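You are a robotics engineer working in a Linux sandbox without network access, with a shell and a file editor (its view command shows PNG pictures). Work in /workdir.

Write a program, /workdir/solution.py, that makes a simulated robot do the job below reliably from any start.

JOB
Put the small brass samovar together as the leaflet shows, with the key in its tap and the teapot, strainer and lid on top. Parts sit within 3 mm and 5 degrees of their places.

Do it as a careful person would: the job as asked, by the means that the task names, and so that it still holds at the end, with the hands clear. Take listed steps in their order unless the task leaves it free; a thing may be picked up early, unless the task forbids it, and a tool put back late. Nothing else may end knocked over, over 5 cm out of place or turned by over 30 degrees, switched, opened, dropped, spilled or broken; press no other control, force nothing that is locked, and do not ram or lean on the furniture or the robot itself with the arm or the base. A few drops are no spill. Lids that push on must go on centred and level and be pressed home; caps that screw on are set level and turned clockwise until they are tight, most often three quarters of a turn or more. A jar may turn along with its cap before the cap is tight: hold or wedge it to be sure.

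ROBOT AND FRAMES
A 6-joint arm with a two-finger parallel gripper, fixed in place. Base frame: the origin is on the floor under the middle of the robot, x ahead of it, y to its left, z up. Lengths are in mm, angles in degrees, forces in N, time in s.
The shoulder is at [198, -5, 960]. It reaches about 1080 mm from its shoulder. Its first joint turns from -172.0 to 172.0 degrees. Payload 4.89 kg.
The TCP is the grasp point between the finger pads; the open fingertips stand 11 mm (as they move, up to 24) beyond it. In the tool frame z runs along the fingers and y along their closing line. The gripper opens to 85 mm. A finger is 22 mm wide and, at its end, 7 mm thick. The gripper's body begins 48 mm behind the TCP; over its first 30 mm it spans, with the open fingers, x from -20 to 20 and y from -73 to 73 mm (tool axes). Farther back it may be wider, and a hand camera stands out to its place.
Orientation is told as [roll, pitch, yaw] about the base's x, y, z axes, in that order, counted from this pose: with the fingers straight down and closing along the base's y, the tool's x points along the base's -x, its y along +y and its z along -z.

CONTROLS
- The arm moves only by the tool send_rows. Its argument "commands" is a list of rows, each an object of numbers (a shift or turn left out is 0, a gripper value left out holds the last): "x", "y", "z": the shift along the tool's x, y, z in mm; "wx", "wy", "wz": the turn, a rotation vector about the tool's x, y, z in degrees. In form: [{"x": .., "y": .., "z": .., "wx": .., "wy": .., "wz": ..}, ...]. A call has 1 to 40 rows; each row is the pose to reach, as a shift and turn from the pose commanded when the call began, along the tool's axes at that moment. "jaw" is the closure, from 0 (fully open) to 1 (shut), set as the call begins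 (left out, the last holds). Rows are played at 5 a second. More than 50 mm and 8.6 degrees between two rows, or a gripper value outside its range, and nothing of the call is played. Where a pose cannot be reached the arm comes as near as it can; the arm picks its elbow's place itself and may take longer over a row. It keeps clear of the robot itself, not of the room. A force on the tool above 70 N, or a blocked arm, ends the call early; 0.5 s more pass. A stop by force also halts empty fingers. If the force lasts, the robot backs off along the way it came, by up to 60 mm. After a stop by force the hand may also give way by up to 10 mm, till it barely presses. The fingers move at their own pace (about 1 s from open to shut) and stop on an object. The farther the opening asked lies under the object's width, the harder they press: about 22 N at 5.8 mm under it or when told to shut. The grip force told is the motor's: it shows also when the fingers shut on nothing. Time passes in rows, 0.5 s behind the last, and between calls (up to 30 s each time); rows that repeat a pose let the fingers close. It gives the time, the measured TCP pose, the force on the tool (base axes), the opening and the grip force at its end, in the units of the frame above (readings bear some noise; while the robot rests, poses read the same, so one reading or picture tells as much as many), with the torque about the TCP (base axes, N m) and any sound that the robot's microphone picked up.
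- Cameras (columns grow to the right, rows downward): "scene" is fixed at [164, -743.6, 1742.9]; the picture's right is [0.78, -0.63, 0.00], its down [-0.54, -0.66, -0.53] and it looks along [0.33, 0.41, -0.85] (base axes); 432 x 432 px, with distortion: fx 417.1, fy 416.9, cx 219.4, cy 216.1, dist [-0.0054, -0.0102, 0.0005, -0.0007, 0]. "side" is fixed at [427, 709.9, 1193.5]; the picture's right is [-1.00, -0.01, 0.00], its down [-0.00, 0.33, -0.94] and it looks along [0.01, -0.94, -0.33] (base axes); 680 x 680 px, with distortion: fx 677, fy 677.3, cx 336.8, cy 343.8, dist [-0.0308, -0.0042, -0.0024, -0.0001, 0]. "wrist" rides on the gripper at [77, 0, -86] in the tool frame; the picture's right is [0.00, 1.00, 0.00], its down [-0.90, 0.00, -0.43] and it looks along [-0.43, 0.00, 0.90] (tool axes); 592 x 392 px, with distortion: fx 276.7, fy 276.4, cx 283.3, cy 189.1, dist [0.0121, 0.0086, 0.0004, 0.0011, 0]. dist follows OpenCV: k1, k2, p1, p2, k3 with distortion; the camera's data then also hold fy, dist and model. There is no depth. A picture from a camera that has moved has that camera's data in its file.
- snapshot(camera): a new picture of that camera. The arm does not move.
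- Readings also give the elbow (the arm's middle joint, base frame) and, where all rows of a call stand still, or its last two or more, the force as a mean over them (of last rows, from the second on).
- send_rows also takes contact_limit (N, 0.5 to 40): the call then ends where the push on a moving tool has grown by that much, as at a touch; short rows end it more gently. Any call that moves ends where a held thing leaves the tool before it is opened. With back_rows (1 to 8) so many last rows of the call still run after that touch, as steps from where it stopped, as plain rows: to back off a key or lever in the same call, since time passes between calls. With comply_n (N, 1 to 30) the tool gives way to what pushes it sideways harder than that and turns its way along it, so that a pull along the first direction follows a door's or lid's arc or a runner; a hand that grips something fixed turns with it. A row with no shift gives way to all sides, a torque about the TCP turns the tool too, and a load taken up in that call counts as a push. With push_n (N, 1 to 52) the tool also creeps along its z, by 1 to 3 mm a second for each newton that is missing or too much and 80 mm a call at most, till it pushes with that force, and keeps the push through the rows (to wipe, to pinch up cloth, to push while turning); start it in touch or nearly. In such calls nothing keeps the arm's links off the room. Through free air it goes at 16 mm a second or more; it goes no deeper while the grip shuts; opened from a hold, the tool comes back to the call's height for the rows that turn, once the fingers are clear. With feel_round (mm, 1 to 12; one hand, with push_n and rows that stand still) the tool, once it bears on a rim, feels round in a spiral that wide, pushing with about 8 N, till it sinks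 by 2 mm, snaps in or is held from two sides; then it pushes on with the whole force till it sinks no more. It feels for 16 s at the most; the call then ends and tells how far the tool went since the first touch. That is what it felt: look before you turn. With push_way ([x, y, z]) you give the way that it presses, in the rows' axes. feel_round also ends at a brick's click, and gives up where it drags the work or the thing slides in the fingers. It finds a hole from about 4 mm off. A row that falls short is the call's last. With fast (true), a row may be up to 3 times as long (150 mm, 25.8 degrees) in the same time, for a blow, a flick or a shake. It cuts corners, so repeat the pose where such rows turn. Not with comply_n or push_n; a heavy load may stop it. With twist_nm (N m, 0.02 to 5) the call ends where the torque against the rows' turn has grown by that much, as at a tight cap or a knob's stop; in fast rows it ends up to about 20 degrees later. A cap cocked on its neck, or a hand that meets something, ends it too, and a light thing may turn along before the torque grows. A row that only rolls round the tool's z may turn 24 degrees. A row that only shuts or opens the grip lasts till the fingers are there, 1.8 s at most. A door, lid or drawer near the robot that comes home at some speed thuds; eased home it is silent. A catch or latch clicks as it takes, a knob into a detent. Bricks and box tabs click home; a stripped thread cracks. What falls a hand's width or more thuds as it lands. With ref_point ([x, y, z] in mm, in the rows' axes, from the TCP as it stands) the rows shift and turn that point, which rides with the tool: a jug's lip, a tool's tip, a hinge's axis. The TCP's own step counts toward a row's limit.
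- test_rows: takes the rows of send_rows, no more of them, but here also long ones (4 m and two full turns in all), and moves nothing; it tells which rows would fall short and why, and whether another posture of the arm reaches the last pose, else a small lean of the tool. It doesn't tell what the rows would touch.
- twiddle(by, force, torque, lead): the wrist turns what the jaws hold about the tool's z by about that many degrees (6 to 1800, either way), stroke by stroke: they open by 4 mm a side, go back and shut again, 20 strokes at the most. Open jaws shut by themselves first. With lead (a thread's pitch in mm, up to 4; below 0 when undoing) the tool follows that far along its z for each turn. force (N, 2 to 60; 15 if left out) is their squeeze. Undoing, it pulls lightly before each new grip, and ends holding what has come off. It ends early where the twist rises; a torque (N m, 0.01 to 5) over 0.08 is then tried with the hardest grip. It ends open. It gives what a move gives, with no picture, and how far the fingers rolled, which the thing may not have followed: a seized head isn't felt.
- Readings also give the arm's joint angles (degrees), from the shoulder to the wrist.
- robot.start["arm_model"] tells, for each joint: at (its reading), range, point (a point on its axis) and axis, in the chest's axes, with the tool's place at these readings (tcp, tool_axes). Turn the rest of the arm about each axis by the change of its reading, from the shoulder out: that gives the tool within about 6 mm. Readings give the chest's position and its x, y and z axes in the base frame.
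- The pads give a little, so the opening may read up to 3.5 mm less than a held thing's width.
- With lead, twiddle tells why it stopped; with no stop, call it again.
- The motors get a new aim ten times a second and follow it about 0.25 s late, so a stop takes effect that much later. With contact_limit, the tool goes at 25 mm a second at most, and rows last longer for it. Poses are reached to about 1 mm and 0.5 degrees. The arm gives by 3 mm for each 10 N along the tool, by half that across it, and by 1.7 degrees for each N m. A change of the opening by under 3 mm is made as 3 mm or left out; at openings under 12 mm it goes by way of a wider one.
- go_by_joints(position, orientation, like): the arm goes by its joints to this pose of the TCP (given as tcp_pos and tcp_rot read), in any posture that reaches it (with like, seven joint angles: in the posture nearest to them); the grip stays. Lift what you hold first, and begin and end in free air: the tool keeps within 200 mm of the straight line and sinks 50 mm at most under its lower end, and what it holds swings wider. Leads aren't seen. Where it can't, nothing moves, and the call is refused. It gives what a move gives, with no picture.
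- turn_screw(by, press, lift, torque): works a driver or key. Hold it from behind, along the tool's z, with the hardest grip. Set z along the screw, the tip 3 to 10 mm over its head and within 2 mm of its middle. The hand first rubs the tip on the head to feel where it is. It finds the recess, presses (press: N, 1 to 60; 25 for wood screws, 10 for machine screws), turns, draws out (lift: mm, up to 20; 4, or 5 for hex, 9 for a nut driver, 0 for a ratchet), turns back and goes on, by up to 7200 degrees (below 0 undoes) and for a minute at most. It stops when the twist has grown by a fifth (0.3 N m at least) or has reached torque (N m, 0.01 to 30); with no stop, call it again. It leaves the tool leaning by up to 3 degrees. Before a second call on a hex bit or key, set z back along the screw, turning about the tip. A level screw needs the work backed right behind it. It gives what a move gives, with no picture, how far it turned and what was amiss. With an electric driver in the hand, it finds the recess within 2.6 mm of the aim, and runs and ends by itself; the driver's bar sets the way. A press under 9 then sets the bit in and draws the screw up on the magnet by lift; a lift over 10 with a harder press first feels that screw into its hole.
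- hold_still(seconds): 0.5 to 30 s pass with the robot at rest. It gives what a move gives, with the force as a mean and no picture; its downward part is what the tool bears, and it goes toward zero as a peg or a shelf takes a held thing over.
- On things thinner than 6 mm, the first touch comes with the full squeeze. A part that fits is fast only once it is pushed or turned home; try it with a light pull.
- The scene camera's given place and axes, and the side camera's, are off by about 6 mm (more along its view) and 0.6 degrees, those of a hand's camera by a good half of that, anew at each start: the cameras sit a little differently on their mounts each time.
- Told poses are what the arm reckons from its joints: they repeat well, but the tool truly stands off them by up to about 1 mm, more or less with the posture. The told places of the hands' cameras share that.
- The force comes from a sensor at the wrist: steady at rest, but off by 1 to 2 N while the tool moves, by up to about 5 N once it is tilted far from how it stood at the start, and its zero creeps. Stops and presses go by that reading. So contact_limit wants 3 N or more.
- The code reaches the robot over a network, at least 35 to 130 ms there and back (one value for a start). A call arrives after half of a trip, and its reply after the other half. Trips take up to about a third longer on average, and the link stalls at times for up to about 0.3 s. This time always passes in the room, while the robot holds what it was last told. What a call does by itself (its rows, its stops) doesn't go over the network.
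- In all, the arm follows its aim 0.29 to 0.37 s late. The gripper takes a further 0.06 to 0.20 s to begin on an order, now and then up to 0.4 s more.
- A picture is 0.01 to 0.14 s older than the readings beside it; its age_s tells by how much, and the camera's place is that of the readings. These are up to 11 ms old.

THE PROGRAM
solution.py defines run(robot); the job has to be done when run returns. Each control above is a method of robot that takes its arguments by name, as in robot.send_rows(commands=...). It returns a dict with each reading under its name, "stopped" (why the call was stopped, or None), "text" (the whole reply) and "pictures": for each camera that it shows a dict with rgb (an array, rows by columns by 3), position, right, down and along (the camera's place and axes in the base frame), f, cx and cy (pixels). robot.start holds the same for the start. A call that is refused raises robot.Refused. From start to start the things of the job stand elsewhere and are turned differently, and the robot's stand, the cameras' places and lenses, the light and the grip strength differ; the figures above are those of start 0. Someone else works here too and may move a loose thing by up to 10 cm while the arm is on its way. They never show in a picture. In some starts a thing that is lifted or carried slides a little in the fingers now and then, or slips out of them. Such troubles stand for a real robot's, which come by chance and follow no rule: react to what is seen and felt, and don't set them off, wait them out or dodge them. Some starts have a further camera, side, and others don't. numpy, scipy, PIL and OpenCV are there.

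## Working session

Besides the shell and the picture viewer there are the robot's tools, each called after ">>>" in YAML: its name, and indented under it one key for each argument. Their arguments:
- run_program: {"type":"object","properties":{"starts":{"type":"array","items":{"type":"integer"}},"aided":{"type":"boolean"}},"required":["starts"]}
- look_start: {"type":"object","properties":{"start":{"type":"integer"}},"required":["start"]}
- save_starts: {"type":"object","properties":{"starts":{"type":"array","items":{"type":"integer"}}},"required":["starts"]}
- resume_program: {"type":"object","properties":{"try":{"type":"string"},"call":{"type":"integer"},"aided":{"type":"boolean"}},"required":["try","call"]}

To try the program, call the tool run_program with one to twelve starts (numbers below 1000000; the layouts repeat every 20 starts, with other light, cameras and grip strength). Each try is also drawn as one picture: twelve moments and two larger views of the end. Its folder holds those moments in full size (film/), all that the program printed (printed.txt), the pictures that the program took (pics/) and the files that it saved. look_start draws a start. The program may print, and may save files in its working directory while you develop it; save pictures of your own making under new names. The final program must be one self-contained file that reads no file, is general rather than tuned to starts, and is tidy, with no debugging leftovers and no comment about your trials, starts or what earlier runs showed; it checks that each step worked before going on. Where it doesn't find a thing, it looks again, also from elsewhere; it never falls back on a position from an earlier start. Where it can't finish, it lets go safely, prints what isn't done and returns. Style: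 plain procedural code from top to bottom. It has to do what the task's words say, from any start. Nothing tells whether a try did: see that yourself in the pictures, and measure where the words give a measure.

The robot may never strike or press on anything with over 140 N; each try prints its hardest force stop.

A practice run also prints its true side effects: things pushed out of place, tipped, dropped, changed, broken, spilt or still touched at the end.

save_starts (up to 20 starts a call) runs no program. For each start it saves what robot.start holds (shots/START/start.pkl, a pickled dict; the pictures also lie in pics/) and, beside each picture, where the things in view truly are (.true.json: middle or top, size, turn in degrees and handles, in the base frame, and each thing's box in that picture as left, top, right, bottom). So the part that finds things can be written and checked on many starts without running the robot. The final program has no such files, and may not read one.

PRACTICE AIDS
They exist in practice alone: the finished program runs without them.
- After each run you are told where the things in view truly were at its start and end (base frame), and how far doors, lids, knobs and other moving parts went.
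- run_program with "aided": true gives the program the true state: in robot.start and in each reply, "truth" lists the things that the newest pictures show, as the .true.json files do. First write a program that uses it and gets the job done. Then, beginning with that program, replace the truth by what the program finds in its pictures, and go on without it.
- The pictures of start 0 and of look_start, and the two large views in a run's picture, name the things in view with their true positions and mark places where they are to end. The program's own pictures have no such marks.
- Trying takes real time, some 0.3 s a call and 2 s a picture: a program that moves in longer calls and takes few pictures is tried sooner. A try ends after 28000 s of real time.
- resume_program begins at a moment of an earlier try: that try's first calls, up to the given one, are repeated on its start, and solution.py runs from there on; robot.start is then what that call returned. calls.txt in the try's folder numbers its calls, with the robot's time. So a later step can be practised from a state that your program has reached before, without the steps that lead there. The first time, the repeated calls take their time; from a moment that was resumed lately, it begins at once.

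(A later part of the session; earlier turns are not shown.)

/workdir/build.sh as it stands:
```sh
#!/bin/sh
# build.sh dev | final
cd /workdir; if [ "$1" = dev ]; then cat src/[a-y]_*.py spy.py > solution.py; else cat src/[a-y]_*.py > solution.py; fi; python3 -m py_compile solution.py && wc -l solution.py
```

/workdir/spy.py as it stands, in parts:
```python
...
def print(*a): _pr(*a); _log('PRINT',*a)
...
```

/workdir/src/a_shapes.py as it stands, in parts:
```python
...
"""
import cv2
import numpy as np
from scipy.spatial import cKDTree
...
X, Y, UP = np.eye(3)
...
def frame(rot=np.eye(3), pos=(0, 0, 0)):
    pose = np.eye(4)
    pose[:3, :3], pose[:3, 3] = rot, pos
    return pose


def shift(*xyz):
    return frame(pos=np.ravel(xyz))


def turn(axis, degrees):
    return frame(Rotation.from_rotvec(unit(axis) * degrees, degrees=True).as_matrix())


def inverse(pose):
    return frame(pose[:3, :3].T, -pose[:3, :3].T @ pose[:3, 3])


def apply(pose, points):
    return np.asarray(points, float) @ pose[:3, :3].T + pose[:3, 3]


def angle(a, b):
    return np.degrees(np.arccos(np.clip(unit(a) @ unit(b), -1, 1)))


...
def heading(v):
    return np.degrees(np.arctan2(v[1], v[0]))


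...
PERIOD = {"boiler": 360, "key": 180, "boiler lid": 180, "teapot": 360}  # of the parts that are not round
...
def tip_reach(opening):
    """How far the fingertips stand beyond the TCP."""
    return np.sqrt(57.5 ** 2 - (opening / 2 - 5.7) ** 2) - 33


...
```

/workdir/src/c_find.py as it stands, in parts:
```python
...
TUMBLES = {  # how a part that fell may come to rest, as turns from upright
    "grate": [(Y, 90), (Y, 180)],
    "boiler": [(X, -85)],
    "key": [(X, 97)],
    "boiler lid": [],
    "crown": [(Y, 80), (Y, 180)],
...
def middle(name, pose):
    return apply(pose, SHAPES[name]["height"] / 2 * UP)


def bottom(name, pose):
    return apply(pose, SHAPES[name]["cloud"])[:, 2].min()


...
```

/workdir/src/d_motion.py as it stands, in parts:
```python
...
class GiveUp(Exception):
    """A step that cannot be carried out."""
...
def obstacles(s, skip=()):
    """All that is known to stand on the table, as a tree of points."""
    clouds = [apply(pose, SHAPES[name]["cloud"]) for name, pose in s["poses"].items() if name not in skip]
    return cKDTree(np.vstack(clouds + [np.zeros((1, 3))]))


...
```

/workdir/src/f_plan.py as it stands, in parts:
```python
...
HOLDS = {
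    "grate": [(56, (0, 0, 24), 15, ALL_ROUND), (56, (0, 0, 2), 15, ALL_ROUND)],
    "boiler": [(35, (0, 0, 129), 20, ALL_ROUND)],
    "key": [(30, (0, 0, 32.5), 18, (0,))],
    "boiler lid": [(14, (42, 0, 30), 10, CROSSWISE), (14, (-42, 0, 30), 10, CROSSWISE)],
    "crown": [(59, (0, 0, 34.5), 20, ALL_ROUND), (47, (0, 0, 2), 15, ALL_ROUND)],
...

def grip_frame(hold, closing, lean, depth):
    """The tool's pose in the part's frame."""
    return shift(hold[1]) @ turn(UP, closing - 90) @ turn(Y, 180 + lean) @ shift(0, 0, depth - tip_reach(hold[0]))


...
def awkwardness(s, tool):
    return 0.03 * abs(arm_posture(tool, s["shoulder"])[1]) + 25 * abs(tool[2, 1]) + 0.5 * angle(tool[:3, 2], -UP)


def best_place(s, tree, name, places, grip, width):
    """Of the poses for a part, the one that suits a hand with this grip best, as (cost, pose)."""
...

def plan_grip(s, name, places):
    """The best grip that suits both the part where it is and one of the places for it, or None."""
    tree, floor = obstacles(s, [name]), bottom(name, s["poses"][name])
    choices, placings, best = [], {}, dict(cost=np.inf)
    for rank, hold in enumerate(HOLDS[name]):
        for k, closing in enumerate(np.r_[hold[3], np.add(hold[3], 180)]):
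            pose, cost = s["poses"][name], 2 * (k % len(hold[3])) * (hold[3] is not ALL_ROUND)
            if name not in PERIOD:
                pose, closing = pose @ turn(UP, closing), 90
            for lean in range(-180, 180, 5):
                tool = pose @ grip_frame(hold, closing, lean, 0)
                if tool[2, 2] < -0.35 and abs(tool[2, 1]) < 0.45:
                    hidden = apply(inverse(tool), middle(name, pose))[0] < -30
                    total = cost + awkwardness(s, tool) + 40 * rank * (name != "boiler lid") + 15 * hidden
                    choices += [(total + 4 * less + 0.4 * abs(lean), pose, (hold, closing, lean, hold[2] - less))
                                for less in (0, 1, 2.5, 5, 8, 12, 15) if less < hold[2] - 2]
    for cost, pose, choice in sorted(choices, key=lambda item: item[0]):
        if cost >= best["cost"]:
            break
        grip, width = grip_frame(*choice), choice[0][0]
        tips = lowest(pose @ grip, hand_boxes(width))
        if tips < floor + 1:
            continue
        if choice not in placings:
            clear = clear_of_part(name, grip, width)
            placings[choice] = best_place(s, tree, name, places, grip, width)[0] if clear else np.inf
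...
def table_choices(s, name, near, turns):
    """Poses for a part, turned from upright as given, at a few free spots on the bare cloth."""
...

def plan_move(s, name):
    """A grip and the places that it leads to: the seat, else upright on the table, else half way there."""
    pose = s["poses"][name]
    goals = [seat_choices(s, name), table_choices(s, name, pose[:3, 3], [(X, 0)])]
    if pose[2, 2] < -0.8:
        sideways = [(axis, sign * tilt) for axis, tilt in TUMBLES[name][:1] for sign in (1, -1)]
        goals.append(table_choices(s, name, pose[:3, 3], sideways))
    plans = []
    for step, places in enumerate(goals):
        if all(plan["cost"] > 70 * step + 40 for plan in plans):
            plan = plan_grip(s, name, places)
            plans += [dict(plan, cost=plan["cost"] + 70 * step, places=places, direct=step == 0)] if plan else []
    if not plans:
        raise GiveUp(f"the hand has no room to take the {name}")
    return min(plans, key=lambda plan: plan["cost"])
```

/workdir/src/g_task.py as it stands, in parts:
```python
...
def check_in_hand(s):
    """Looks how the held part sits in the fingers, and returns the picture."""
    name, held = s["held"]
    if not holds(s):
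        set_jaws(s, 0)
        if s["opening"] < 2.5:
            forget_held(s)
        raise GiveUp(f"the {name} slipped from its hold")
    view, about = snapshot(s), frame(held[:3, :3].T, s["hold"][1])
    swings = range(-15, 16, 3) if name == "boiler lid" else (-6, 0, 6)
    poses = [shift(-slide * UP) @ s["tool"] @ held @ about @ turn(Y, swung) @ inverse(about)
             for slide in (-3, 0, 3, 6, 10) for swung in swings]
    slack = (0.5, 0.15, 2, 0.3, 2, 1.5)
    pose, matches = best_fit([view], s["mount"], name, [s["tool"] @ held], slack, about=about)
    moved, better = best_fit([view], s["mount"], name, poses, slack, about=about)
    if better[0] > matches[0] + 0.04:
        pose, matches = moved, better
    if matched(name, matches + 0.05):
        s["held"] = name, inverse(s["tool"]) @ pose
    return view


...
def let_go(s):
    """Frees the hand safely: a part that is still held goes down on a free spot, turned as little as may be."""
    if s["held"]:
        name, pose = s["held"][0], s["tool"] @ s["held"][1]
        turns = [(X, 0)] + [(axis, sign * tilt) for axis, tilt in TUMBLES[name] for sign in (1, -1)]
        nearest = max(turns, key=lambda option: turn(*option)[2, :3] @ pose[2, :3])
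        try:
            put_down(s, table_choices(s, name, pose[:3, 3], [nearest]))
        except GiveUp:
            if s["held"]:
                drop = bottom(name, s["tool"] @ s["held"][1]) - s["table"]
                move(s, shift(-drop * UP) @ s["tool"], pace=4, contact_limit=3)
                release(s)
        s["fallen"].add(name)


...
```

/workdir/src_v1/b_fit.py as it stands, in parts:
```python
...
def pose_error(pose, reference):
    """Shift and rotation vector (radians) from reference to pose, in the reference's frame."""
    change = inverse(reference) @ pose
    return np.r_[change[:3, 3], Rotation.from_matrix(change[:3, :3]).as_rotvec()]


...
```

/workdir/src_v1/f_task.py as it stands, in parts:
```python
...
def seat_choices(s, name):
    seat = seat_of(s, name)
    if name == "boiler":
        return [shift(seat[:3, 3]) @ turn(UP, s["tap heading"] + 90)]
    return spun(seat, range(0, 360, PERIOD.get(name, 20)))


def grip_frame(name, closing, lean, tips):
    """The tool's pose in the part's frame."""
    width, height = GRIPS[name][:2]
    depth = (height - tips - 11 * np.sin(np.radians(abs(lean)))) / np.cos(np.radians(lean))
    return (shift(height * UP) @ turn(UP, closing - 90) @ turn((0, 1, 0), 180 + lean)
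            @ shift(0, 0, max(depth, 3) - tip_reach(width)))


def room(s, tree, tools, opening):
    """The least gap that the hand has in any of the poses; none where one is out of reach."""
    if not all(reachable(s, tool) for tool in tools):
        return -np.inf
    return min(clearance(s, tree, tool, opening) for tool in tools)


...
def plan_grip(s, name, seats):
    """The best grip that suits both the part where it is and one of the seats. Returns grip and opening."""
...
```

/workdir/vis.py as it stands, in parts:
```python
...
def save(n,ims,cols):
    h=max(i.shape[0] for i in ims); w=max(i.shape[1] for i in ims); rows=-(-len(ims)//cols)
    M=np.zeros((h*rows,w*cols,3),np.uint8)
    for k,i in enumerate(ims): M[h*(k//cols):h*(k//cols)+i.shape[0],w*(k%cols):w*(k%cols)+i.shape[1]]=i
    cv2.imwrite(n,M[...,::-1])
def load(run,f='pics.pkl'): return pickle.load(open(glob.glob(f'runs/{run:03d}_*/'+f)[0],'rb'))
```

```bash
_wrap('locate',lambda s,r,a,p:f"{a[0]} {_D['m2',a[0]]} "+(f"seat {np.round(seat_error(s,a[0]),1)} " if over_seat(s,a[0],s['poses'][a[0]]) else '')+_err(a[0],s['poses'][a[0]]))
_wrap('plan_move',lambda s,r,a,p:f"lean {angle(r['grip'][:3,2],-UP):.0f} pick {angle((r['pose']@r['grip'])[:3,2],-UP):.0f} direct {r['direct']} cost {r['cost']:.0f} w {r['hold'][0]} depth {tip_reach(r['hold'][0])-apply(inverse(r['grip']),r['hold'][1])[2]:.1f} open {r['opening']}")
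_wrap('check_in_hand',lambda s,r,a,p:f"w {s['opening']} {_D['m',p[0]]} change {_deg(pose_error(s['held'][1]@frame(p[1][:3,:3].T,s['hold'][1]),p[1]@frame(p[1][:3,:3].T,s['hold'][1])))} {_err(p[0],s['tool']@s['held'][1])}")
_wrap('remeasure',lambda s,r,a,p:None if r else f'MOVED {a[0]}')
_wrap('lower',lambda s,r,a,p:f"short {r-stand_off(p[0],inverse(p[1]),s['hold'][0]):.1f} force {np.round(np.subtract(s['reply']['wrist_force'],_D.get('f0',0)),1)}")
_wrap('move_exactly',lambda s,r,a,p:_D.update(f0=s['reply']['wrist_force']))
for _n in('put_down','find_samovar','forget_held'): _wrap(_n,lambda s,r,a,p:f"tool {np.round(s['tool'][:3,3])}")
for _n in('pick','put_on'): _wrap(_n,lambda s,r,a,p:None)
_pr=print
def print(*a): _pr(*a); _log('PRINT',*a)
_wo=work_on
def work_on(s,name):
    import copy
    _D.setdefault('states',{})[_D['n']]=(_D['n'],copy.deepcopy({k:v for k,v in s.items() if k not in('robot','view','reply')})); _log('round',name)
    return _wo(s,name)
'''+t[b:]
open('/workdir/spy.py','w').write(t)
t=open('/workdir/resume.py').read().replace("[sys.argv[2]]","[int(sys.argv[2])]").replace('PART','CALL'); open('/workdir/resume.py','w').write(t)
t=open('/workdir/sumry.py').read()
t=t.replace("odd=seen[part]>1","odd=seen[part]>2").replace("elif k=='plan_grip': odd=float(w[5])>12","elif k=='plan_move': odd=float(w[5])>22 or 'False' in l or float(w[11])>70").replace("(7.5 if part=='strainer' else 2)","2").replace("('survey','take_stock')","('survey','take_stock','round')").replace("read().strip()[-200:]","read().strip().split('\\n')[-1][-200:]")
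open('/workdir/sumry.py','w').write(t)
E
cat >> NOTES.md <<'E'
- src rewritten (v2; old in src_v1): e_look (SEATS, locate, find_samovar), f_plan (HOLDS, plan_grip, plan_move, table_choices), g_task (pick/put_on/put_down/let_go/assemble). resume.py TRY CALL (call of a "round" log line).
E
./build.sh dev
cat > t16.py <<'E'
# offline: grip plans for the states saved in run 14
from dev import *
import sys
for st in sys.argv[1:]:
    ST=pickle.load(open(f'runs/014_start{st}/states.pkl','rb')); S,P=pickle.load(open(f'runs/014_start{st}/pics.pkl','rb'))
    V=[make_view(p,TOLD_MOUNT,p['w']) for p in P[:8]]; out=[]
    for name,(n,s) in ST.items():
        s['fallen']=set()
        if name=='grate':
            bare=bare_cloth(s,V); im=np.zeros((400,700,3),np.uint8)
            for x,y,m in bare: cv2.circle(im,(int((480-y)/2),int((1000-x)/2)),2,(0,int(min(255,60+2*m)),0),-1)
            for q in obstacles(s).data: cv2.circle(im,(int((480-q[1])/2),int((1000-q[0])/2)),1,(255,200,0),-1)
            save(f'v/bare{st}.png',[im],1)
        s['bare cloth']=bare; s['cloth outline']=cv2.convexHull(np.float32(bare[:,:2]))
        t=time.time()
        if name=='boiler': choose_tap_heading(s)
        try: r=plan_move(s,name); out.append(f"{name[:3]}{name[-1]} l{angle(r['grip'][:3,2],-UP):.0f} d{tip_reach(r['hold'][0])-apply(inverse(r['grip']),r['hold'][1])[2]:.0f} c{r['cost']:.0f}{'' if r['direct'] else ' PARK'}{'' if r['hold'] is HOLDS[name][0] or name=='boiler lid' else ' H2'} {time.time()-t:.0f}s")
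        except GiveUp as e: out.append(str(e))
    print(st,' | '.join(out))
E
export OMP_NUM_THREADS=1 OPENBLAS_NUM_THREADS=1; (timeout 500 python3 t16.py 62 63 64 65 66 67 > /tmp/a.txt 2>&1 &  timeout 500 python3 t16.py 68 69 70 71 72 73 > /tmp/b.txt 2>&1; wait); tail -n 8 /tmp/a.txt /tmp/b.txt
```

```text
1510 solution.py
==> /tmp/a.txt <==
62 grae l0 d15 c7 1s | boir l0 d20 c4 1s | keyy l5 d18 c13 0s | boid l0 d10 c8 0s | cron l0 d20 c4 0s | teat l0 d18 c17 1s
63 grae l0 d15 c14 1s | boir l0 d20 c2 1s | keyy l5 d18 c25 1s | boid l5 d10 c19 1s | cron l20 d20 c22 2s | teat l0 d18 c15 1s | strr l0 d12 c23 2s | tead l0 d9 c5 1s
64 grae l0 d15 c5 0s | boir l0 d20 c5 1s | keyy l50 d18 c149 PARK 27s | boid l0 d10 c6 0s | cron l0 d20 c4 0s | teat l0 d18 c15 1s | strr l0 d12 c22 2s | tead l10 d9 c21 1s
65 grae l0 d15 c5 1s | boir l0 d20 c5 1s | keyy l5 d18 c15 0s | boid l0 d10 c8 0s | cron l0 d20 c14 1s | teat l0 d18 c18 2s | strr l0 d12 c22 2s
66 grae l0 d15 c16 1s | boir l0 d20 c5 1s | keyy l5 d18 c16 1s | boid l0 d10 c9 0s | cron l5 d20 c13 1s | teat l0 d18 c28 2s | strr l0 d12 c25 2s | tead l0 d9 c7 1s
67 grae l0 d15 c12 1s | boir l0 d20 c0 1s | keyy l5 d18 c19 1s | boid l0 d10 c18 1s | cron l20 d20 c24 3s | teat l0 d18 c15 1s | strr l0 d12 c24 2s | tead l0 d9 c6 1s

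==> /tmp/b.txt <==
68 grae l0 d15 c6 0s | boir l0 d20 c5 1s | keyy l5 d6 c75 4s | boid l0 d10 c8 0s | cron l0 d20 c4 0s | teat l0 d18 c17 1s | strr l0 d12 c32 4s | tead l0 d9 c5 0s
69 grae l0 d15 c13 1s | boir l0 d20 c1 1s | keyy l5 d18 c14 0s | boid l0 d10 c8 0s | cron l0 d20 c17 1s | teat l0 d18 c18 2s | strr l25 d12 c51 7s | tead l0 d9 c5 0s
70 grae l0 d15 c6 0s | boir l0 d20 c3 1s | keyy l5 d18 c16 0s | boid l0 d10 c8 0s
71 grae l0 d15 c5 0s | boir l0 d20 c2 1s | keyy l5 d18 c23 2s | boid l0 d10 c5 0s | cron l0 d20 c3 0s
72 grae l0 d15 c5 0s | boir l0 d20 c5 1s | keyy l5 d18 c36 1s | boid l0 d10 c8 0s | cron l15 d20 c18 2s | teat l0 d18 c16 1s | strr l0 d12 c23 2s | tead l0 d9 c5 0s
73 grae l0 d15 c8 1s | boir l0 d20 c3 1s | keyy l5 d18 c18 0s | boid l0 d10 c9 0s | cron l0 d20 c16 1s | teat l0 d18 c17 1s | strr l0 d12 c22 2s | tead l10 d9 c23 1s
```

```bash
cd /workdir; export OMP_NUM_THREADS=1 OPENBLAS_NUM_THREADS=1; python3 - <<'E'
from dev import *
save('v/a.png',[cv2.imread(f'v/bare{k}.png')[...,::-1] for k in (62,64,68,70)],2)
for st in (64,68):
    S,P=pickle.load(open(f'runs/014_start{st}/pics.pkl','rb')); ST=pickle.load(open(f'runs/014_start{st}/states.pkl','rb'))
    s=ST['key'][1]; s['fallen']=set(); p=[p for p in P if p['tag']=='pick key'][0]; print(np.round(pose_error(s['poses']['key'],p['poses']['key']),2)); s['poses']=p['poses']
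    r=plan_grip(s,'key',seat_choices(s,'key')); print(r and (r['cost'],angle(r['grip'][:3,2],-UP),r['opening'],tip_reach(r['hold'][0])-apply(inverse(r['grip']),r['hold'][1])[2]))
    tree=obstacles(s,['key']); print(np.round(s['poses']['key'][:3,3]),heading(s['poses']['key'][:3,0]),np.round(s['poses']['holder'][:3,3]),heading(s['poses']['boiler'][:3,0]))
    for lean in range(-60,61,10):
        gs=[grip_frame(HOLDS['key'][0],c,lean,16) for c in (0,180)]
        print(lean,[(round(room(s,tree,[s['poses']['key']@g],38),1),round(best_place(s,tree,'key',seat_choices(s,'key'),g,30)[0],0)) for g in gs])
E
```

```text
[-0.15 -0.22  1.07 -0.01 -0.01  0.03]
(np.float64(55.42462154352749), np.float64(9.999999999999975), 44, np.float64(18.0))
[ 572. -134.  740.] 77.95832917048656 [540. -73. 749.] -140.2358043279211
-60 [(np.float64(-25.0), inf), (-inf, inf)]
-50 [(np.float64(-11.1), inf), (-inf, inf)]
-40 [(np.float64(-8.4), np.float64(25.0)), (-inf, np.float64(25.0))]
-30 [(np.float64(-3.4), np.float64(20.0)), (-inf, np.float64(20.0))]
-20 [(np.float64(-3.1), np.float64(15.0)), (-inf, np.float64(15.0))]
-10 [(np.float64(1.7), np.float64(10.0)), (np.float64(-0.9), np.float64(10.0))]
0 [(np.float64(0.8), np.float64(21.0)), (np.float64(0.8), np.float64(21.0))]
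10 [(np.float64(-0.9), inf), (np.float64(1.7), inf)]
20 [(np.float64(-8.2), inf), (np.float64(-3.1), inf)]
30 [(np.float64(-5.8), inf), (np.float64(-3.4), inf)]
40 [(np.float64(0.8), inf), (np.float64(-8.4), inf)]
50 [(np.float64(8.5), inf), (np.float64(-11.1), inf)]
60 [(np.float64(12.1), inf), (np.float64(-11.1), inf)]
[-0.8  -0.69  0.76  0.01 -0.    0.01]
(np.float64(74.98578067782486), np.float64(0.0), 44, np.float64(3.0))
[512.  92. 749.] -87.40053020867113 [504.  63. 749.] -108.74009825222424
-60 [(-inf, inf), (-inf, inf)]
-50 [(-inf, inf), (-inf, inf)]
-40 [(-inf, inf), (-inf, inf)]
-30 [(-inf, np.float64(20.0)), (-inf, np.float64(20.0))]
-20 [(-inf, np.float64(15.0)), (np.float64(-3.7), np.float64(15.0))]
-10 [(-inf, np.float64(10.0)), (np.float64(-3.7), np.float64(10.0))]
0 [(-inf, np.float64(20.0)), (np.float64(-3.7), np.float64(20.0))]
10 [(-inf, inf), (np.float64(-3.7), inf)]
20 [(-inf, np.float64(19.0)), (np.float64(-3.7), np.float64(19.0))]
30 [(-inf, np.float64(24.0)), (np.float64(-3.3), np.float64(24.0))]
40 [(-inf, inf), (np.float64(-2.8), inf)]
50 [(-inf, inf), (np.float64(-2.8), inf)]
60 [(-inf, inf), (np.float64(-2.8), inf)]
```

View /workdir/v/a.png

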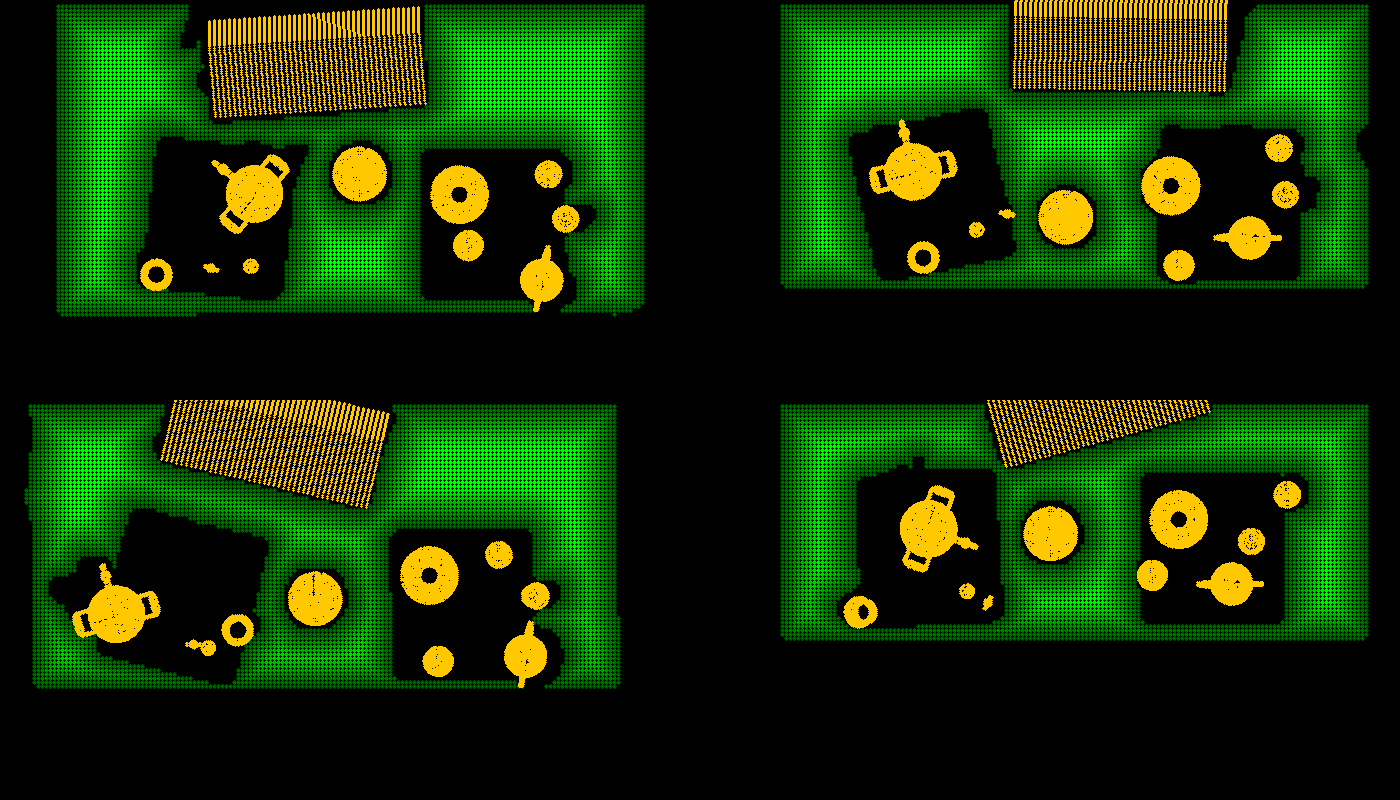

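```bash
cd /workdir; python3 - <<'E'
def sub(p,a,b):
    t=open(p).read(); assert t.count(a)==1,(p,a,t.count(a)); open(p,'w').write(t.replace(a,b))
F='src/f_plan.py'; G='src/g_task.py'
sub(F,'''def grip_frame(hold, closing, lean, depth):
    """The tool's pose in the part's frame."""
    return shift(hold[1]) @ turn(UP, closing - 90) @ turn(Y, 180 + lean) @ shift(0, 0, depth - tip_reach(hold[0]))
''','''def grip_frame(hold, closing, lean, slant, depth):
    """The tool's pose in the part's frame. It leans about the closing line, and slants across it."""
    return (shift(hold[1]) @ turn(UP, closing - 90) @ turn(X, slant) @ turn(Y, 180 + lean)
            @ shift(0, 0, depth - tip_reach(hold[0])))
''')
t=open(F).read(); a=t.index('def plan_grip('); b=t.index('        if cost >= best["cost"]:')
t=t[:a]+'''def grip_choices(s, name):
    """All grips that come from above, cheapest first, as (cost, the part's pose, arguments of grip_frame)."""
    choices = []
    for rank, hold in enumerate(HOLDS[name]):
        for k, closing in enumerate(np.r_[hold[3], np.add(hold[3], 180)]):
            pose = s["poses"][name]
            if name not in PERIOD:
                pose, closing = pose @ turn(UP, closing), 90
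            for lean, slant in product(range(-180, 180, 5), (0, -9, 9) if name == "key" else (0,)):
                tool = pose @ grip_frame(hold, closing, lean, slant, 0)
                if tool[2, 2] < -0.35 and abs(tool[2, 1]) < 0.45:
                    hidden = apply(inverse(tool), middle(name, pose))[0] < -30
                    cost = (awkwardness(s, tool) + 0.4 * abs(lean) + abs(slant) + 15 * hidden
                            + 40 * rank * (name != "boiler lid") + 2 * (k % len(hold[3])) * (len(hold[3]) == 3))
                    choices += [(cost + 4 * (hold[2] - depth) + 5 * max(0, 7 - depth), pose,
                                 (hold, closing, lean, slant, depth))
                                for depth in hold[2] - np.array([0, 1, 2.5, 5, 8, 10, 12, 15]) if depth > 2]
    return sorted(choices, key=lambda choice: choice[0])


def plan_grip(s, name, places):
    """The best grip that suits both the part where it is and one of the places for it, or None."""
    tree, floor = obstacles(s, [name]), bottom(name, s["poses"][name])
    placings, best = {}, dict(cost=np.inf)
    for cost, pose, choice in grip_choices(s, name):
'''+t[b:]
a=t.index('def plan_move(')
t=t[:a]+'''def both_ways(turns):
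    return [(axis, sign * tilt) for axis, tilt in turns for sign in (1, -1)]


def plan_move(s, name):
    """A grip and the places that it leads to: the seat, else upright on the table, else half way to upright."""
    pose, lying = s["poses"][name], both_ways(TUMBLES[name][:1])
    stages = [None] if pose[2, 2] > 0.8 or name == "key" else []
    stages += [lying] if name == "key" else [[(X, 0)], lying] if pose[2, 2] < 0.5 else [[(X, 0)]]
    for turns in stages:
        places = seat_choices(s, name) if turns is None else table_choices(s, name, pose[:3, 3], turns)
        plan = plan_grip(s, name, places)
        if plan:
            return dict(plan, places=places, direct=turns is None)
    raise GiveUp(f"the hand has no room to take the {name}")
'''
open(F,'w').write(t)
sub('src/a_shapes.py','import cv2\n','from itertools import product\n\nimport cv2\n')
sub(G,'''    swings = range(-15, 16, 3) if name == "boiler lid" else (-6, 0, 6)
    poses = [shift(-slide * UP) @ s["tool"] @ held @ about @ turn(Y, swung) @ inverse(about)
             for slide in (-3, 0, 3, 6, 10) for swung in swings]
    slack = (0.5, 0.15, 2, 0.3, 2, 1.5)
''','''    swings = [turn(Y, swung) for swung in (range(-15, 16, 3) if name == "boiler lid" else (-6, 0, 6))]
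    swings += [turn(X, -9), turn(X, 9)] if name == "key" else []
    poses = [shift(-slide * UP) @ s["tool"] @ held @ about @ swung @ inverse(about)
             for slide in (-3, 0, 3, 6, 10) for swung in swings]
    slack = (0.5, 0.15, 2, 1 if name == "key" else 0.3, 2, 1.5)
''')
sub(G,'''        turns = [(X, 0)] + [(axis, sign * tilt) for axis, tilt in TUMBLES[name] for sign in (1, -1)]
        nearest = max(turns, key=lambda option: turn(*option)[2, :3] @ pose[2, :3])
''','''        nearest = max([(X, 0), *both_ways(TUMBLES[name])], key=lambda option: turn(*option)[2, :3] @ pose[2, :3])
''')
E
./build.sh dev; export OMP_NUM_THREADS=1 OPENBLAS_NUM_THREADS=1; timeout 500 python3 t16.py 64 68
```

```text
1521 solution.py
64 grae l0 d15 c5 0s | boir l0 d20 c5 1s | keyy l10 d18 c44 4s | boid l0 d10 c6 0s | cron l0 d20 c4 0s | teat l0 d18 c15 1s | strr l0 d12 c22 2s | tead l10 d9 c21 1s
68 grae l0 d15 c6 0s | boir l0 d20 c5 1s | keyy l5 d8 c76 12s | boid l0 d10 c8 0s | cron l0 d20 c4 0s | teat l0 d18 c17 1s | strr l0 d12 c32 3s | tead l0 d9 c5 0s
```

>>> run_program:
  starts: [62,70,4,61,65,68]
  aided: true

```text
start 62: the program ran to its end; ended at 576 s after 303 calls; force stops 0; side effects: none; picture: runs/016_start62/film.png
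truly, at the start (base frame, mm): samovar foot middle [651.0, -240.0, 763.0], turned -168.0 degrees; fire grate middle [508.0, -458.0, 766.0], turned 175.0 degrees; samovar boiler middle [627.0, -9.0, 819.0], turned 142.0 degrees; tap key middle [463.0, 56.0, 774.0], turned -107.0 degrees; boiler lid middle [610.0, -440.0, 768.0], turned -90.0 degrees; teapot crown middle [451.0, 167.0, 767.0], turned 42.0 degrees; small rose teapot middle [440.0, -604.0, 781.0], turned 169.0 degrees; tea strainer middle [561.0, -652.0, 758.0], turned -126.0 degrees; small rose teapot lid middle [650.0, -618.0, 765.0], turned 105.0 degrees; blue felt board middle [560.0, 42.0, 755.0], turned -96.0 degrees
truly, at the end (base frame, mm): samovar foot middle [651.0, -240.0, 763.0], turned -168.0 degrees; fire grate middle [652.0, -239.0, 793.0], turned 150.0 degrees; samovar boiler middle [627.0, -231.0, 872.0], turned -109.0 degrees; tap key middle [577.0, -213.0, 852.0], turned -110.0 degrees; boiler lid middle [652.0, -239.0, 919.0], turned -110.0 degrees; teapot crown middle [653.0, -239.0, 945.0], turned -27.0 degrees; small rose teapot middle [652.0, -241.0, 986.0], turned 71.0 degrees; tea strainer middle [653.0, -239.0, 1002.0], turned -96.0 degrees; small rose teapot lid middle [653.0, -238.0, 1029.0], turned 136.0 degrees; samovar leaflet middle [873.0, -154.0, 873.0], turned -86.0 degrees
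The samovar is put together.

start 70: the program ran to its end; ended at 486 s after 272 calls; force stops 0; side effects: none; picture: runs/016_start70/film.png
truly, at the start (base frame, mm): samovar foot middle [733.0, -220.0, 763.0], turned 55.0 degrees; fire grate middle [651.0, -425.0, 766.0], turned 123.0 degrees; samovar boiler middle [734.0, 0.0, 819.0], turned -22.0 degrees; tap key middle [595.0, -95.0, 774.0], turned -29.0 degrees; boiler lid middle [762.0, -477.0, 768.0], turned -90.0 degrees; teapot crown middle [577.0, 157.0, 765.0], turned 1.0 degrees; small rose teapot middle [633.0, -580.0, 781.0], turned -90.0 degrees; tea strainer middle [718.0, -622.0, 767.0], turned -90.0 degrees; small rose teapot lid middle [812.0, -696.0, 756.0], turned -13.0 degrees
truly, at the end (base frame, mm): samovar foot middle [733.0, -220.0, 763.0], turned 55.0 degrees; fire grate middle [733.0, -220.0, 793.0], turned 148.0 degrees; samovar boiler middle [708.0, -211.0, 872.0], turned -109.0 degrees; tap key middle [657.0, -194.0, 852.0], turned -110.0 degrees; boiler lid middle [732.0, -220.0, 919.0], turned -109.0 degrees; teapot crown middle [732.0, -220.0, 945.0], turned -158.0 degrees; small rose teapot middle [733.0, -217.0, 986.0], turned -109.0 degrees; tea strainer middle [733.0, -220.0, 1002.0], turned -74.0 degrees; small rose teapot lid middle [733.0, -220.0, 1029.0], turned 3.0 degrees
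The samovar is put together.

start 4: the program ran to its end; ended at 501 s after 272 calls; force stops 0; side effects: none; picture: runs/016_start4/film.png
truly, at the start (base frame, mm): samovar foot middle [566.0, -251.0, 763.0], turned 22.0 degrees; fire grate middle [470.0, -477.0, 766.0], turned -98.0 degrees; samovar boiler middle [631.0, 49.0, 819.0], turned -78.0 degrees; tap key middle [573.0, -133.0, 765.0], turned 78.0 degrees; boiler lid middle [628.0, -461.0, 768.0], turned 117.0 degrees; teapot crown middle [485.0, 34.0, 767.0], turned 18.0 degrees; small rose teapot middle [524.0, -617.0, 781.0], turned -90.0 degrees; tea strainer middle [611.0, -690.0, 767.0], turned -132.0 degrees; small rose teapot lid middle [704.0, -678.0, 765.0], turned -147.0 degrees
truly, at the end (base frame, mm): samovar foot middle [566.0, -251.0, 763.0], turned 22.0 degrees; fire grate middle [566.0, -251.0, 793.0], turned -82.0 degrees; samovar boiler middle [550.0, -232.0, 872.0], turned -141.0 degrees; tap key middle [516.0, -191.0, 852.0], turned 39.0 degrees; boiler lid middle [566.0, -251.0, 919.0], turned -141.0 degrees; teapot crown middle [566.0, -251.0, 945.0], turned 36.0 degrees; small rose teapot middle [569.0, -249.0, 986.0], turned -142.0 degrees; tea strainer middle [565.0, -251.0, 1002.0], turned -115.0 degrees; small rose teapot lid middle [565.0, -251.0, 1029.0], turned -128.0 degrees
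The samovar is put together.

start 61: the program ran to its end; ended at 691 s after 365 calls; force stops 0; side effects: none; picture: runs/016_start61/film.png
truly, at the start (base frame, mm): samovar foot middle [644.0, -333.0, 763.0], turned -10.0 degrees; fire grate middle [396.0, -456.0, 763.0], turned 111.0 degrees; samovar boiler middle [633.0, 91.0, 819.0], turned 49.0 degrees; tap key middle [447.0, 148.0, 765.0], turned -14.0 degrees; boiler lid middle [610.0, -490.0, 768.0], turned -90.0 degrees; teapot crown middle [560.0, -133.0, 763.0], turned 22.0 degrees; small rose teapot middle [446.0, -657.0, 781.0], turned 16.0 degrees; tea strainer middle [565.0, -635.0, 767.0], turned -90.0 degrees; small rose teapot lid middle [643.0, -588.0, 765.0], turned 89.0 degrees; grey felt board middle [550.0, -550.0, 744.0], turned -90.0 degrees
truly, at the end (base frame, mm): samovar foot middle [644.0, -333.0, 763.0], turned -10.0 degrees; fire grate middle [644.0, -334.0, 793.0], turned 66.0 degrees; samovar boiler middle [628.0, -314.0, 872.0], turned -141.0 degrees; tap key middle [594.0, -272.0, 852.0], turned -141.0 degrees; boiler lid middle [644.0, -334.0, 919.0], turned 39.0 degrees; teapot crown middle [644.0, -334.0, 945.0], turned 47.0 degrees; small rose teapot middle [646.0, -332.0, 986.0], turned -141.0 degrees; tea strainer middle [644.0, -335.0, 1002.0], turned -71.0 degrees; small rose teapot lid middle [644.0, -334.0, 1029.0], turned 108.0 degrees; samovar leaflet middle [867.0, -174.0, 873.0], turned -90.0 degrees
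Trying again: the crown slipped from its hold.
Trying again: the crown slipped from its hold.
Trying again: the teapot is no longer where it was.
The samovar is put together.

start 65: the program ran to its end; ended at 585 s after 314 calls; force stops 0; side effects: none; picture: runs/016_start65/film.png
truly, at the start (base frame, mm): samovar foot middle [688.0, -191.0, 763.0], turned -13.0 degrees; fire grate middle [542.0, -385.0, 766.0], turned -46.0 degrees; samovar boiler middle [730.0, 214.0, 819.0], turned 127.0 degrees; tap key middle [531.0, 25.0, 774.0], turned 114.0 degrees; boiler lid middle [710.0, -440.0, 768.0], turned -90.0 degrees; teapot crown middle [514.0, 208.0, 763.0], turned -55.0 degrees; small rose teapot middle [578.0, -609.0, 781.0], turned -102.0 degrees; tea strainer middle [678.0, -622.0, 767.0], turned 76.0 degrees; small rose teapot lid middle [761.0, -645.0, 760.0], turned 94.0 degrees; blue felt board middle [661.0, 86.0, 755.0], turned -81.0 degrees
truly, at the end (base frame, mm): samovar foot middle [688.0, -191.0, 763.0], turned -13.0 degrees; fire grate middle [688.0, -191.0, 793.0], turned -22.0 degrees; samovar boiler middle [664.0, -182.0, 872.0], turned -110.0 degrees; tap key middle [613.0, -164.0, 852.0], turned 70.0 degrees; boiler lid middle [688.0, -191.0, 919.0], turned -110.0 degrees; teapot crown middle [688.0, -191.0, 945.0], turned 125.0 degrees; small rose teapot middle [688.0, -188.0, 986.0], turned -109.0 degrees; tea strainer middle [687.0, -191.0, 1002.0], turned 105.0 degrees; small rose teapot lid middle [687.0, -190.0, 1029.0], turned 141.0 degrees; samovar leaflet middle [949.0, -250.0, 873.0], turned -89.0 degrees
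Trying again: the boiler slipped from its hold.
Trying again: the boiler lid slipped from its hold.
The samovar is put together.

start 68: the program ran to its end; ended at 621 s after 222 calls; force stops 0; side effects: none; picture: runs/016_start68/film.png
truly, at the start (base frame, mm): samovar foot middle [603.0, -150.0, 763.0], turned 159.0 degrees; fire grate middle [478.0, -398.0, 766.0], turned 171.0 degrees; samovar boiler middle [597.0, 255.0, 819.0], turned 106.0 degrees; tap key middle [512.0, 92.0, 774.0], turned -88.0 degrees; boiler lid middle [649.0, -380.0, 768.0], turned -89.0 degrees; teapot crown middle [540.0, 4.0, 767.0], turned -43.0 degrees; small rose teapot middle [490.0, -572.0, 781.0], turned 172.0 degrees; tea strainer middle [608.0, -588.0, 762.0], turned -71.0 degrees; small rose teapot lid middle [690.0, -519.0, 765.0], turned -89.0 degrees
truly, at the end (base frame, mm): samovar foot middle [603.0, -150.0, 763.0], turned 159.0 degrees; fire grate middle [603.0, -150.0, 793.0], turned -149.0 degrees; samovar boiler middle [579.0, -142.0, 872.0], turned -110.0 degrees; tap key middle [678.0, -179.0, 765.0], turned -106.0 degrees; boiler lid middle [649.0, -380.0, 768.0], turned -89.0 degrees; teapot crown middle [540.0, 4.0, 767.0], turned -43.0 degrees; small rose teapot middle [490.0, -572.0, 781.0], turned 172.0 degrees; tea strainer middle [608.0, -588.0, 762.0], turned -71.0 degrees; small rose teapot lid middle [690.0, -519.0, 765.0], turned -89.0 degrees; samovar leaflet middle [930.0, -68.0, 873.0], turned -103.0 degrees; grey felt board middle [591.0, -441.0, 744.0], turned -89.0 degrees; blue felt board middle [605.0, 115.0, 755.0], turned -104.0 degrees
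Trying again: the hand has no room to take the key.
Trying again: the hand has no room to take the key.
Trying again: the hand has no room to take the key.
Trying again: the hand has no room to take the key.
Trying again: the hand has no room to take the key.
Trying again: the hand has no room to take the key.
Trying again: the hand has no room to take the key.
Stopped: the key could not be put on. Not put on: key, boiler lid, crown, teapot, strainer, teapot lid.
```

```bash
cd /workdir && python3 sumry.py 016 && wc -l src/*.py
```

```text
== runs/016_start4 The samovar is put together.
   boiler lid | [133 p41 263s] check_in_hand w 14.1 [0.68] change [ 0.2 0. 0.1 0. -2.6 0.2] err[-0.5 0.3 0.3] tilt 2.6/3 dyaw -0.8
   teapot | [190 p56 360s] check_in_hand w 75.7 [0.73] change [-0.2 0. -1.1 0. -3.5 0.1] err[-0.5 -0.7 1.2] tilt 3.5/0 dyaw -0.6
   teapot | [192 p57 365s] check_in_hand w 75.7 [0.72] change [-0.1 0. 0.4 0. 0.4 -0. ] err[-0.5 -0.8 1.4] tilt 0.5/4 dyaw -0.6
   teapot | [194 p58 368s] check_in_hand w 75.7 [0.71] change [-0.1 -0. 0.2 0. 0.1 -0. ] err[-1.4 0.1 0.3] tilt 0.1/3 dyaw -0.6
   strainer | [224 p65 422s] check_in_hand w 47.3 [0.72] change [ 0.2 0.1 -2.5 -0.2 -2. -0. ] err[ 0.4 -0.1 0.2] tilt 2.0/2 dyaw -0.0
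   teapot lid | [271 p76 499s] PRINT The samovar is put together.
== runs/016_start61 The samovar is put together.
   boiler lid | [131 p41 256s] check_in_hand w 13.9 [0.68] change [ 0.3 0. 0. -0.3 -4.7 0.5] err[0.5 0.2 0.7] tilt 4.6/5 dyaw 0.9
   crown | [159 p48 310s] STOP stopped in row 12: the held thing left the tool; [-0.5, 0.1, -0.1]
   crown | [160 p48 311s] forget_held tool [ 638. -159. 839.]
   crown | [160 p48 311s] PRINT Trying again: the crown slipped from its hold.
   crown | [168 p52 324s] plan_move lean 110 pick 69 direct False cost 135 w 47 depth 15.0 open 61
   crown | [186 p55 366s] put_down tool [717. 140. 818.]
   crown | [194 p59 379s] locate crown [0.63 0.61] err[-0.6 0.7 -0.2] tilt 77.1/76 dyaw -0.0
   crown | [194 p59 379s] plan_move lean 45 pick 32 direct False cost 95 w 59 depth 15.0 open 73
   crown | [209 p62 412s] lower short 0.3 force [-5.1 -2.4 1.3]
   crown | [211 p62 416s] put_down tool [714. 147. 817.]
   crown | [215 p64 422s] locate crown [0.73 0.76] err[0.4 0.7 0.3] tilt 0.2/0 dyaw -0.0
   crown | [223 p66 441s] STOP stopped in row 16: the held thing left the tool; [-0.7, 0.7, -0.5]
   crown | [224 p66 442s] forget_held tool [ 682. -173. 892.]
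   crown | [224 p66 442s] PRINT Trying again: the crown slipped from its hold.
   crown | [232 p70 456s] locate crown [0.77 0.76] err[0.3 1. 0.1] tilt 0.2/0 dyaw -0.0
   crown | [259 p76 501s] locate crown [0.75 0.72] seat [0.6 0.1 0.1 0. ] err[-0.1 0.8 -0.1] tilt 0.1/0 dyaw 0.0
   teapot | [265 p79 515s] PRINT Trying again: the teapot is no longer where it was.
   teapot | [289 p88 564s] check_in_hand w 76.1 [0.7] change [ 0. -0. 2.6 -0. 0.2 -0.2] err[-0.2 0.7 0.3] tilt 0.2/1 dyaw 0.8
   teapot | [304 p91 588s] locate teapot [0.7 0.76] seat [0.6 0.1 0.3 0.3] err[-0.6 0. -0.2] tilt 0.3/0 dyaw 0.2
   teapot lid | [364 p107 690s] PRINT The samovar is put together.
== runs/016_start62 The samovar is put together.
   boiler lid | [130 p41 259s] remeasure MOVED boiler
   boiler lid | [138 p42 278s] put_down tool [ 506. -345. 821.]
   boiler lid | [146 p46 290s] find_samovar tool [ 640. -241. 1013.]
   boiler lid | [165 p53 324s] check_in_hand w 14.0 [0.6] change [ 0.1 0. 0.2 -0.1 -4.8 -0.1] err[0.8 0.7 0.3] tilt 5.0/5 dyaw 0.8
   boiler lid | [180 p56 350s] locate boiler lid [0.69 0.6 ] seat [0.7 0.2 0.4 0.3] err[ 0.8 0. -0.1] tilt 0.4/0 dyaw 0.6
   teapot lid | [302 p88 574s] PRINT The samovar is put together.
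== runs/016_start65 The samovar is put together.
   boiler | [74 p24 156s] STOP stopped in row 4: the held thing left the tool; [-0.3, 0.2, -0.8]
   boiler | [75 p24 157s] forget_held tool [715. 162. 938.]
   boiler | [75 p24 157s] PRINT Trying again: the boiler slipped from its hold.
   boiler | [110 p34 222s] locate boiler [0.68 0.67] seat [1.2 0.2 0.1 0. ] err[ 1.3 -0.4 -0. ] tilt 0.1/0 dyaw 0.1
   key | [125 p39 248s] check_in_hand w 29.4 [0.56] change [ 0.3 0. 2.8 -0.3 -0. -0.3] err[ 1. -0.1 -0.2] tilt 0.3/0 dyaw 0.1
   boiler lid | [152 p45 294s] STOP stopped in row 4: the held thing left the tool; [-0.3, -0.4, -1.3]
   boiler lid | [153 p45 295s] forget_held tool [ 711. -482. 816.]
   boiler lid | [153 p45 295s] PRINT Trying again: the boiler lid slipped from its hold.
   boiler lid | [188 p55 356s] locate boiler lid [0.71 0.62] seat [0.7 0.2 0.2 0.2] err[ 0.3 -0.5 0.2] tilt 0.2/0 dyaw 0.3
   crown | [205 p60 394s] check_in_hand w 57.7 [0.58] change [ 0.3 -0. -2.5 -0.1 0. -0. ] err[0.5 0.1 1.1] tilt 0.1/0 dyaw 0.0
   teapot | [236 p68 448s] check_in_hand w 76.0 [0.61] change [ 0.1 0. 9.3 -0.1 -0.4 -0.3] err[ 0.9 -0.7 0.4] tilt 0.4/0 dyaw -0.3
   teapot lid | [287 p81 538s] plan_move lean 25 pick 13 direct True cost 53 w 14 depth 6.5 open 28
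   teapot lid | [313 p87 583s] PRINT The samovar is put together.
== runs/016_start68 Stopped: the key could not be put on. Not put on: key, boiler lid, crown, teapot, strainer, teapot lid.
   key | [91 p30 183s] plan_move lean 5 pick 5 direct True cost 83 w 30 depth 8.0 open 44
   key | [102 p33 215s] remeasure MOVED boiler
   key | [110 p34 232s] put_down tool [735. -49. 830.]
   key | [118 p38 244s] find_samovar tool [ 591. -156. 1011.]
   key | [141 p47 291s] remeasure MOVED boiler
   key | [149 p48 306s] put_down tool [ 811. -369. 828.]
   key | [157 p52 319s] find_samovar tool [ 587. -160. 1011.]
   key | [165 p56 336s] locate key [0.41 0.42] err[-0.8 -0.5 -0.2] tilt 3.0/0 dyaw 1.9
   key | [172 p58 351s] check_in_hand w 29.6 [0.47] change [-0.2 -0.1 -0.3 -0.8 2.2 0.5] err[ 0.1 -0.3 0.2] tilt 0.2/1 dyaw 0.5
   key | [197 p66 394s] locate key [0.43 0.44] err[-0.2 -0.8 -2.3] tilt 0.4/0 dyaw -0.4
   key | [197 p66 394s] PRINT Trying again: the hand has no room to take the key.
   key | [201 p68 427s] locate key [0.47 0.47] err[-0.3 -0.5 -2.1] tilt 0.7/0 dyaw 0.3
   key | [201 p68 427s] PRINT Trying again: the hand has no room to take the key.
   key | [205 p70 460s] locate key [0.47 0.42] err[ 0.4 -0.5 -1.4] tilt 0.6/0 dyaw -0.9
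   key | [205 p70 460s] PRINT Trying again: the hand has no room to take the key.
   key | [209 p72 492s] locate key [0.44 0.44] err[-0.3 -0.7 -2.4] tilt 0.3/0 dyaw -0.7
   key | [209 p72 492s] PRINT Trying again: the hand has no room to take the key.
   key | [213 p74 525s] locate key [0.45 0.42] err[-0.1 -0.5 -2.3] tilt 0.7/0 dyaw -0.4
   key | [213 p74 525s] PRINT Trying again: the hand has no room to take the key.
   key | [217 p76 558s] locate key [0.47 0.47] err[ 1.3 -0.6 1.2] tilt 1.2/0 dyaw -1.1
   key | [217 p76 558s] PRINT Trying again: the hand has no room to take the key.
   key | [221 p78 589s] locate key [0.47 0.45] err[-0.5 -0.6 -2.9] tilt 0.3/0 dyaw -0.0
   key | [221 p78 589s] PRINT Trying again: the hand has no room to take the key.
   key | [221 p78 589s] PRINT Stopped: the key could not be put on. Not put on: key, boiler lid, crown, teapot, strainer, teapot lid.
== runs/016_start70 The samovar is put together.
   teapot lid | [245 p70 442s] plan_move lean 30 pick 30 direct True cost 82 w 14 depth 4.0 open 28
   teapot lid | [271 p76 484s] PRINT The samovar is put together.
  272 src/a_shapes.py
  151 src/b_fit.py
  219 src/c_find.py
  220 src/d_motion.py
  197 src/e_look.py
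  172 src/f_plan.py
  211 src/g_task.py
 1442 total
```

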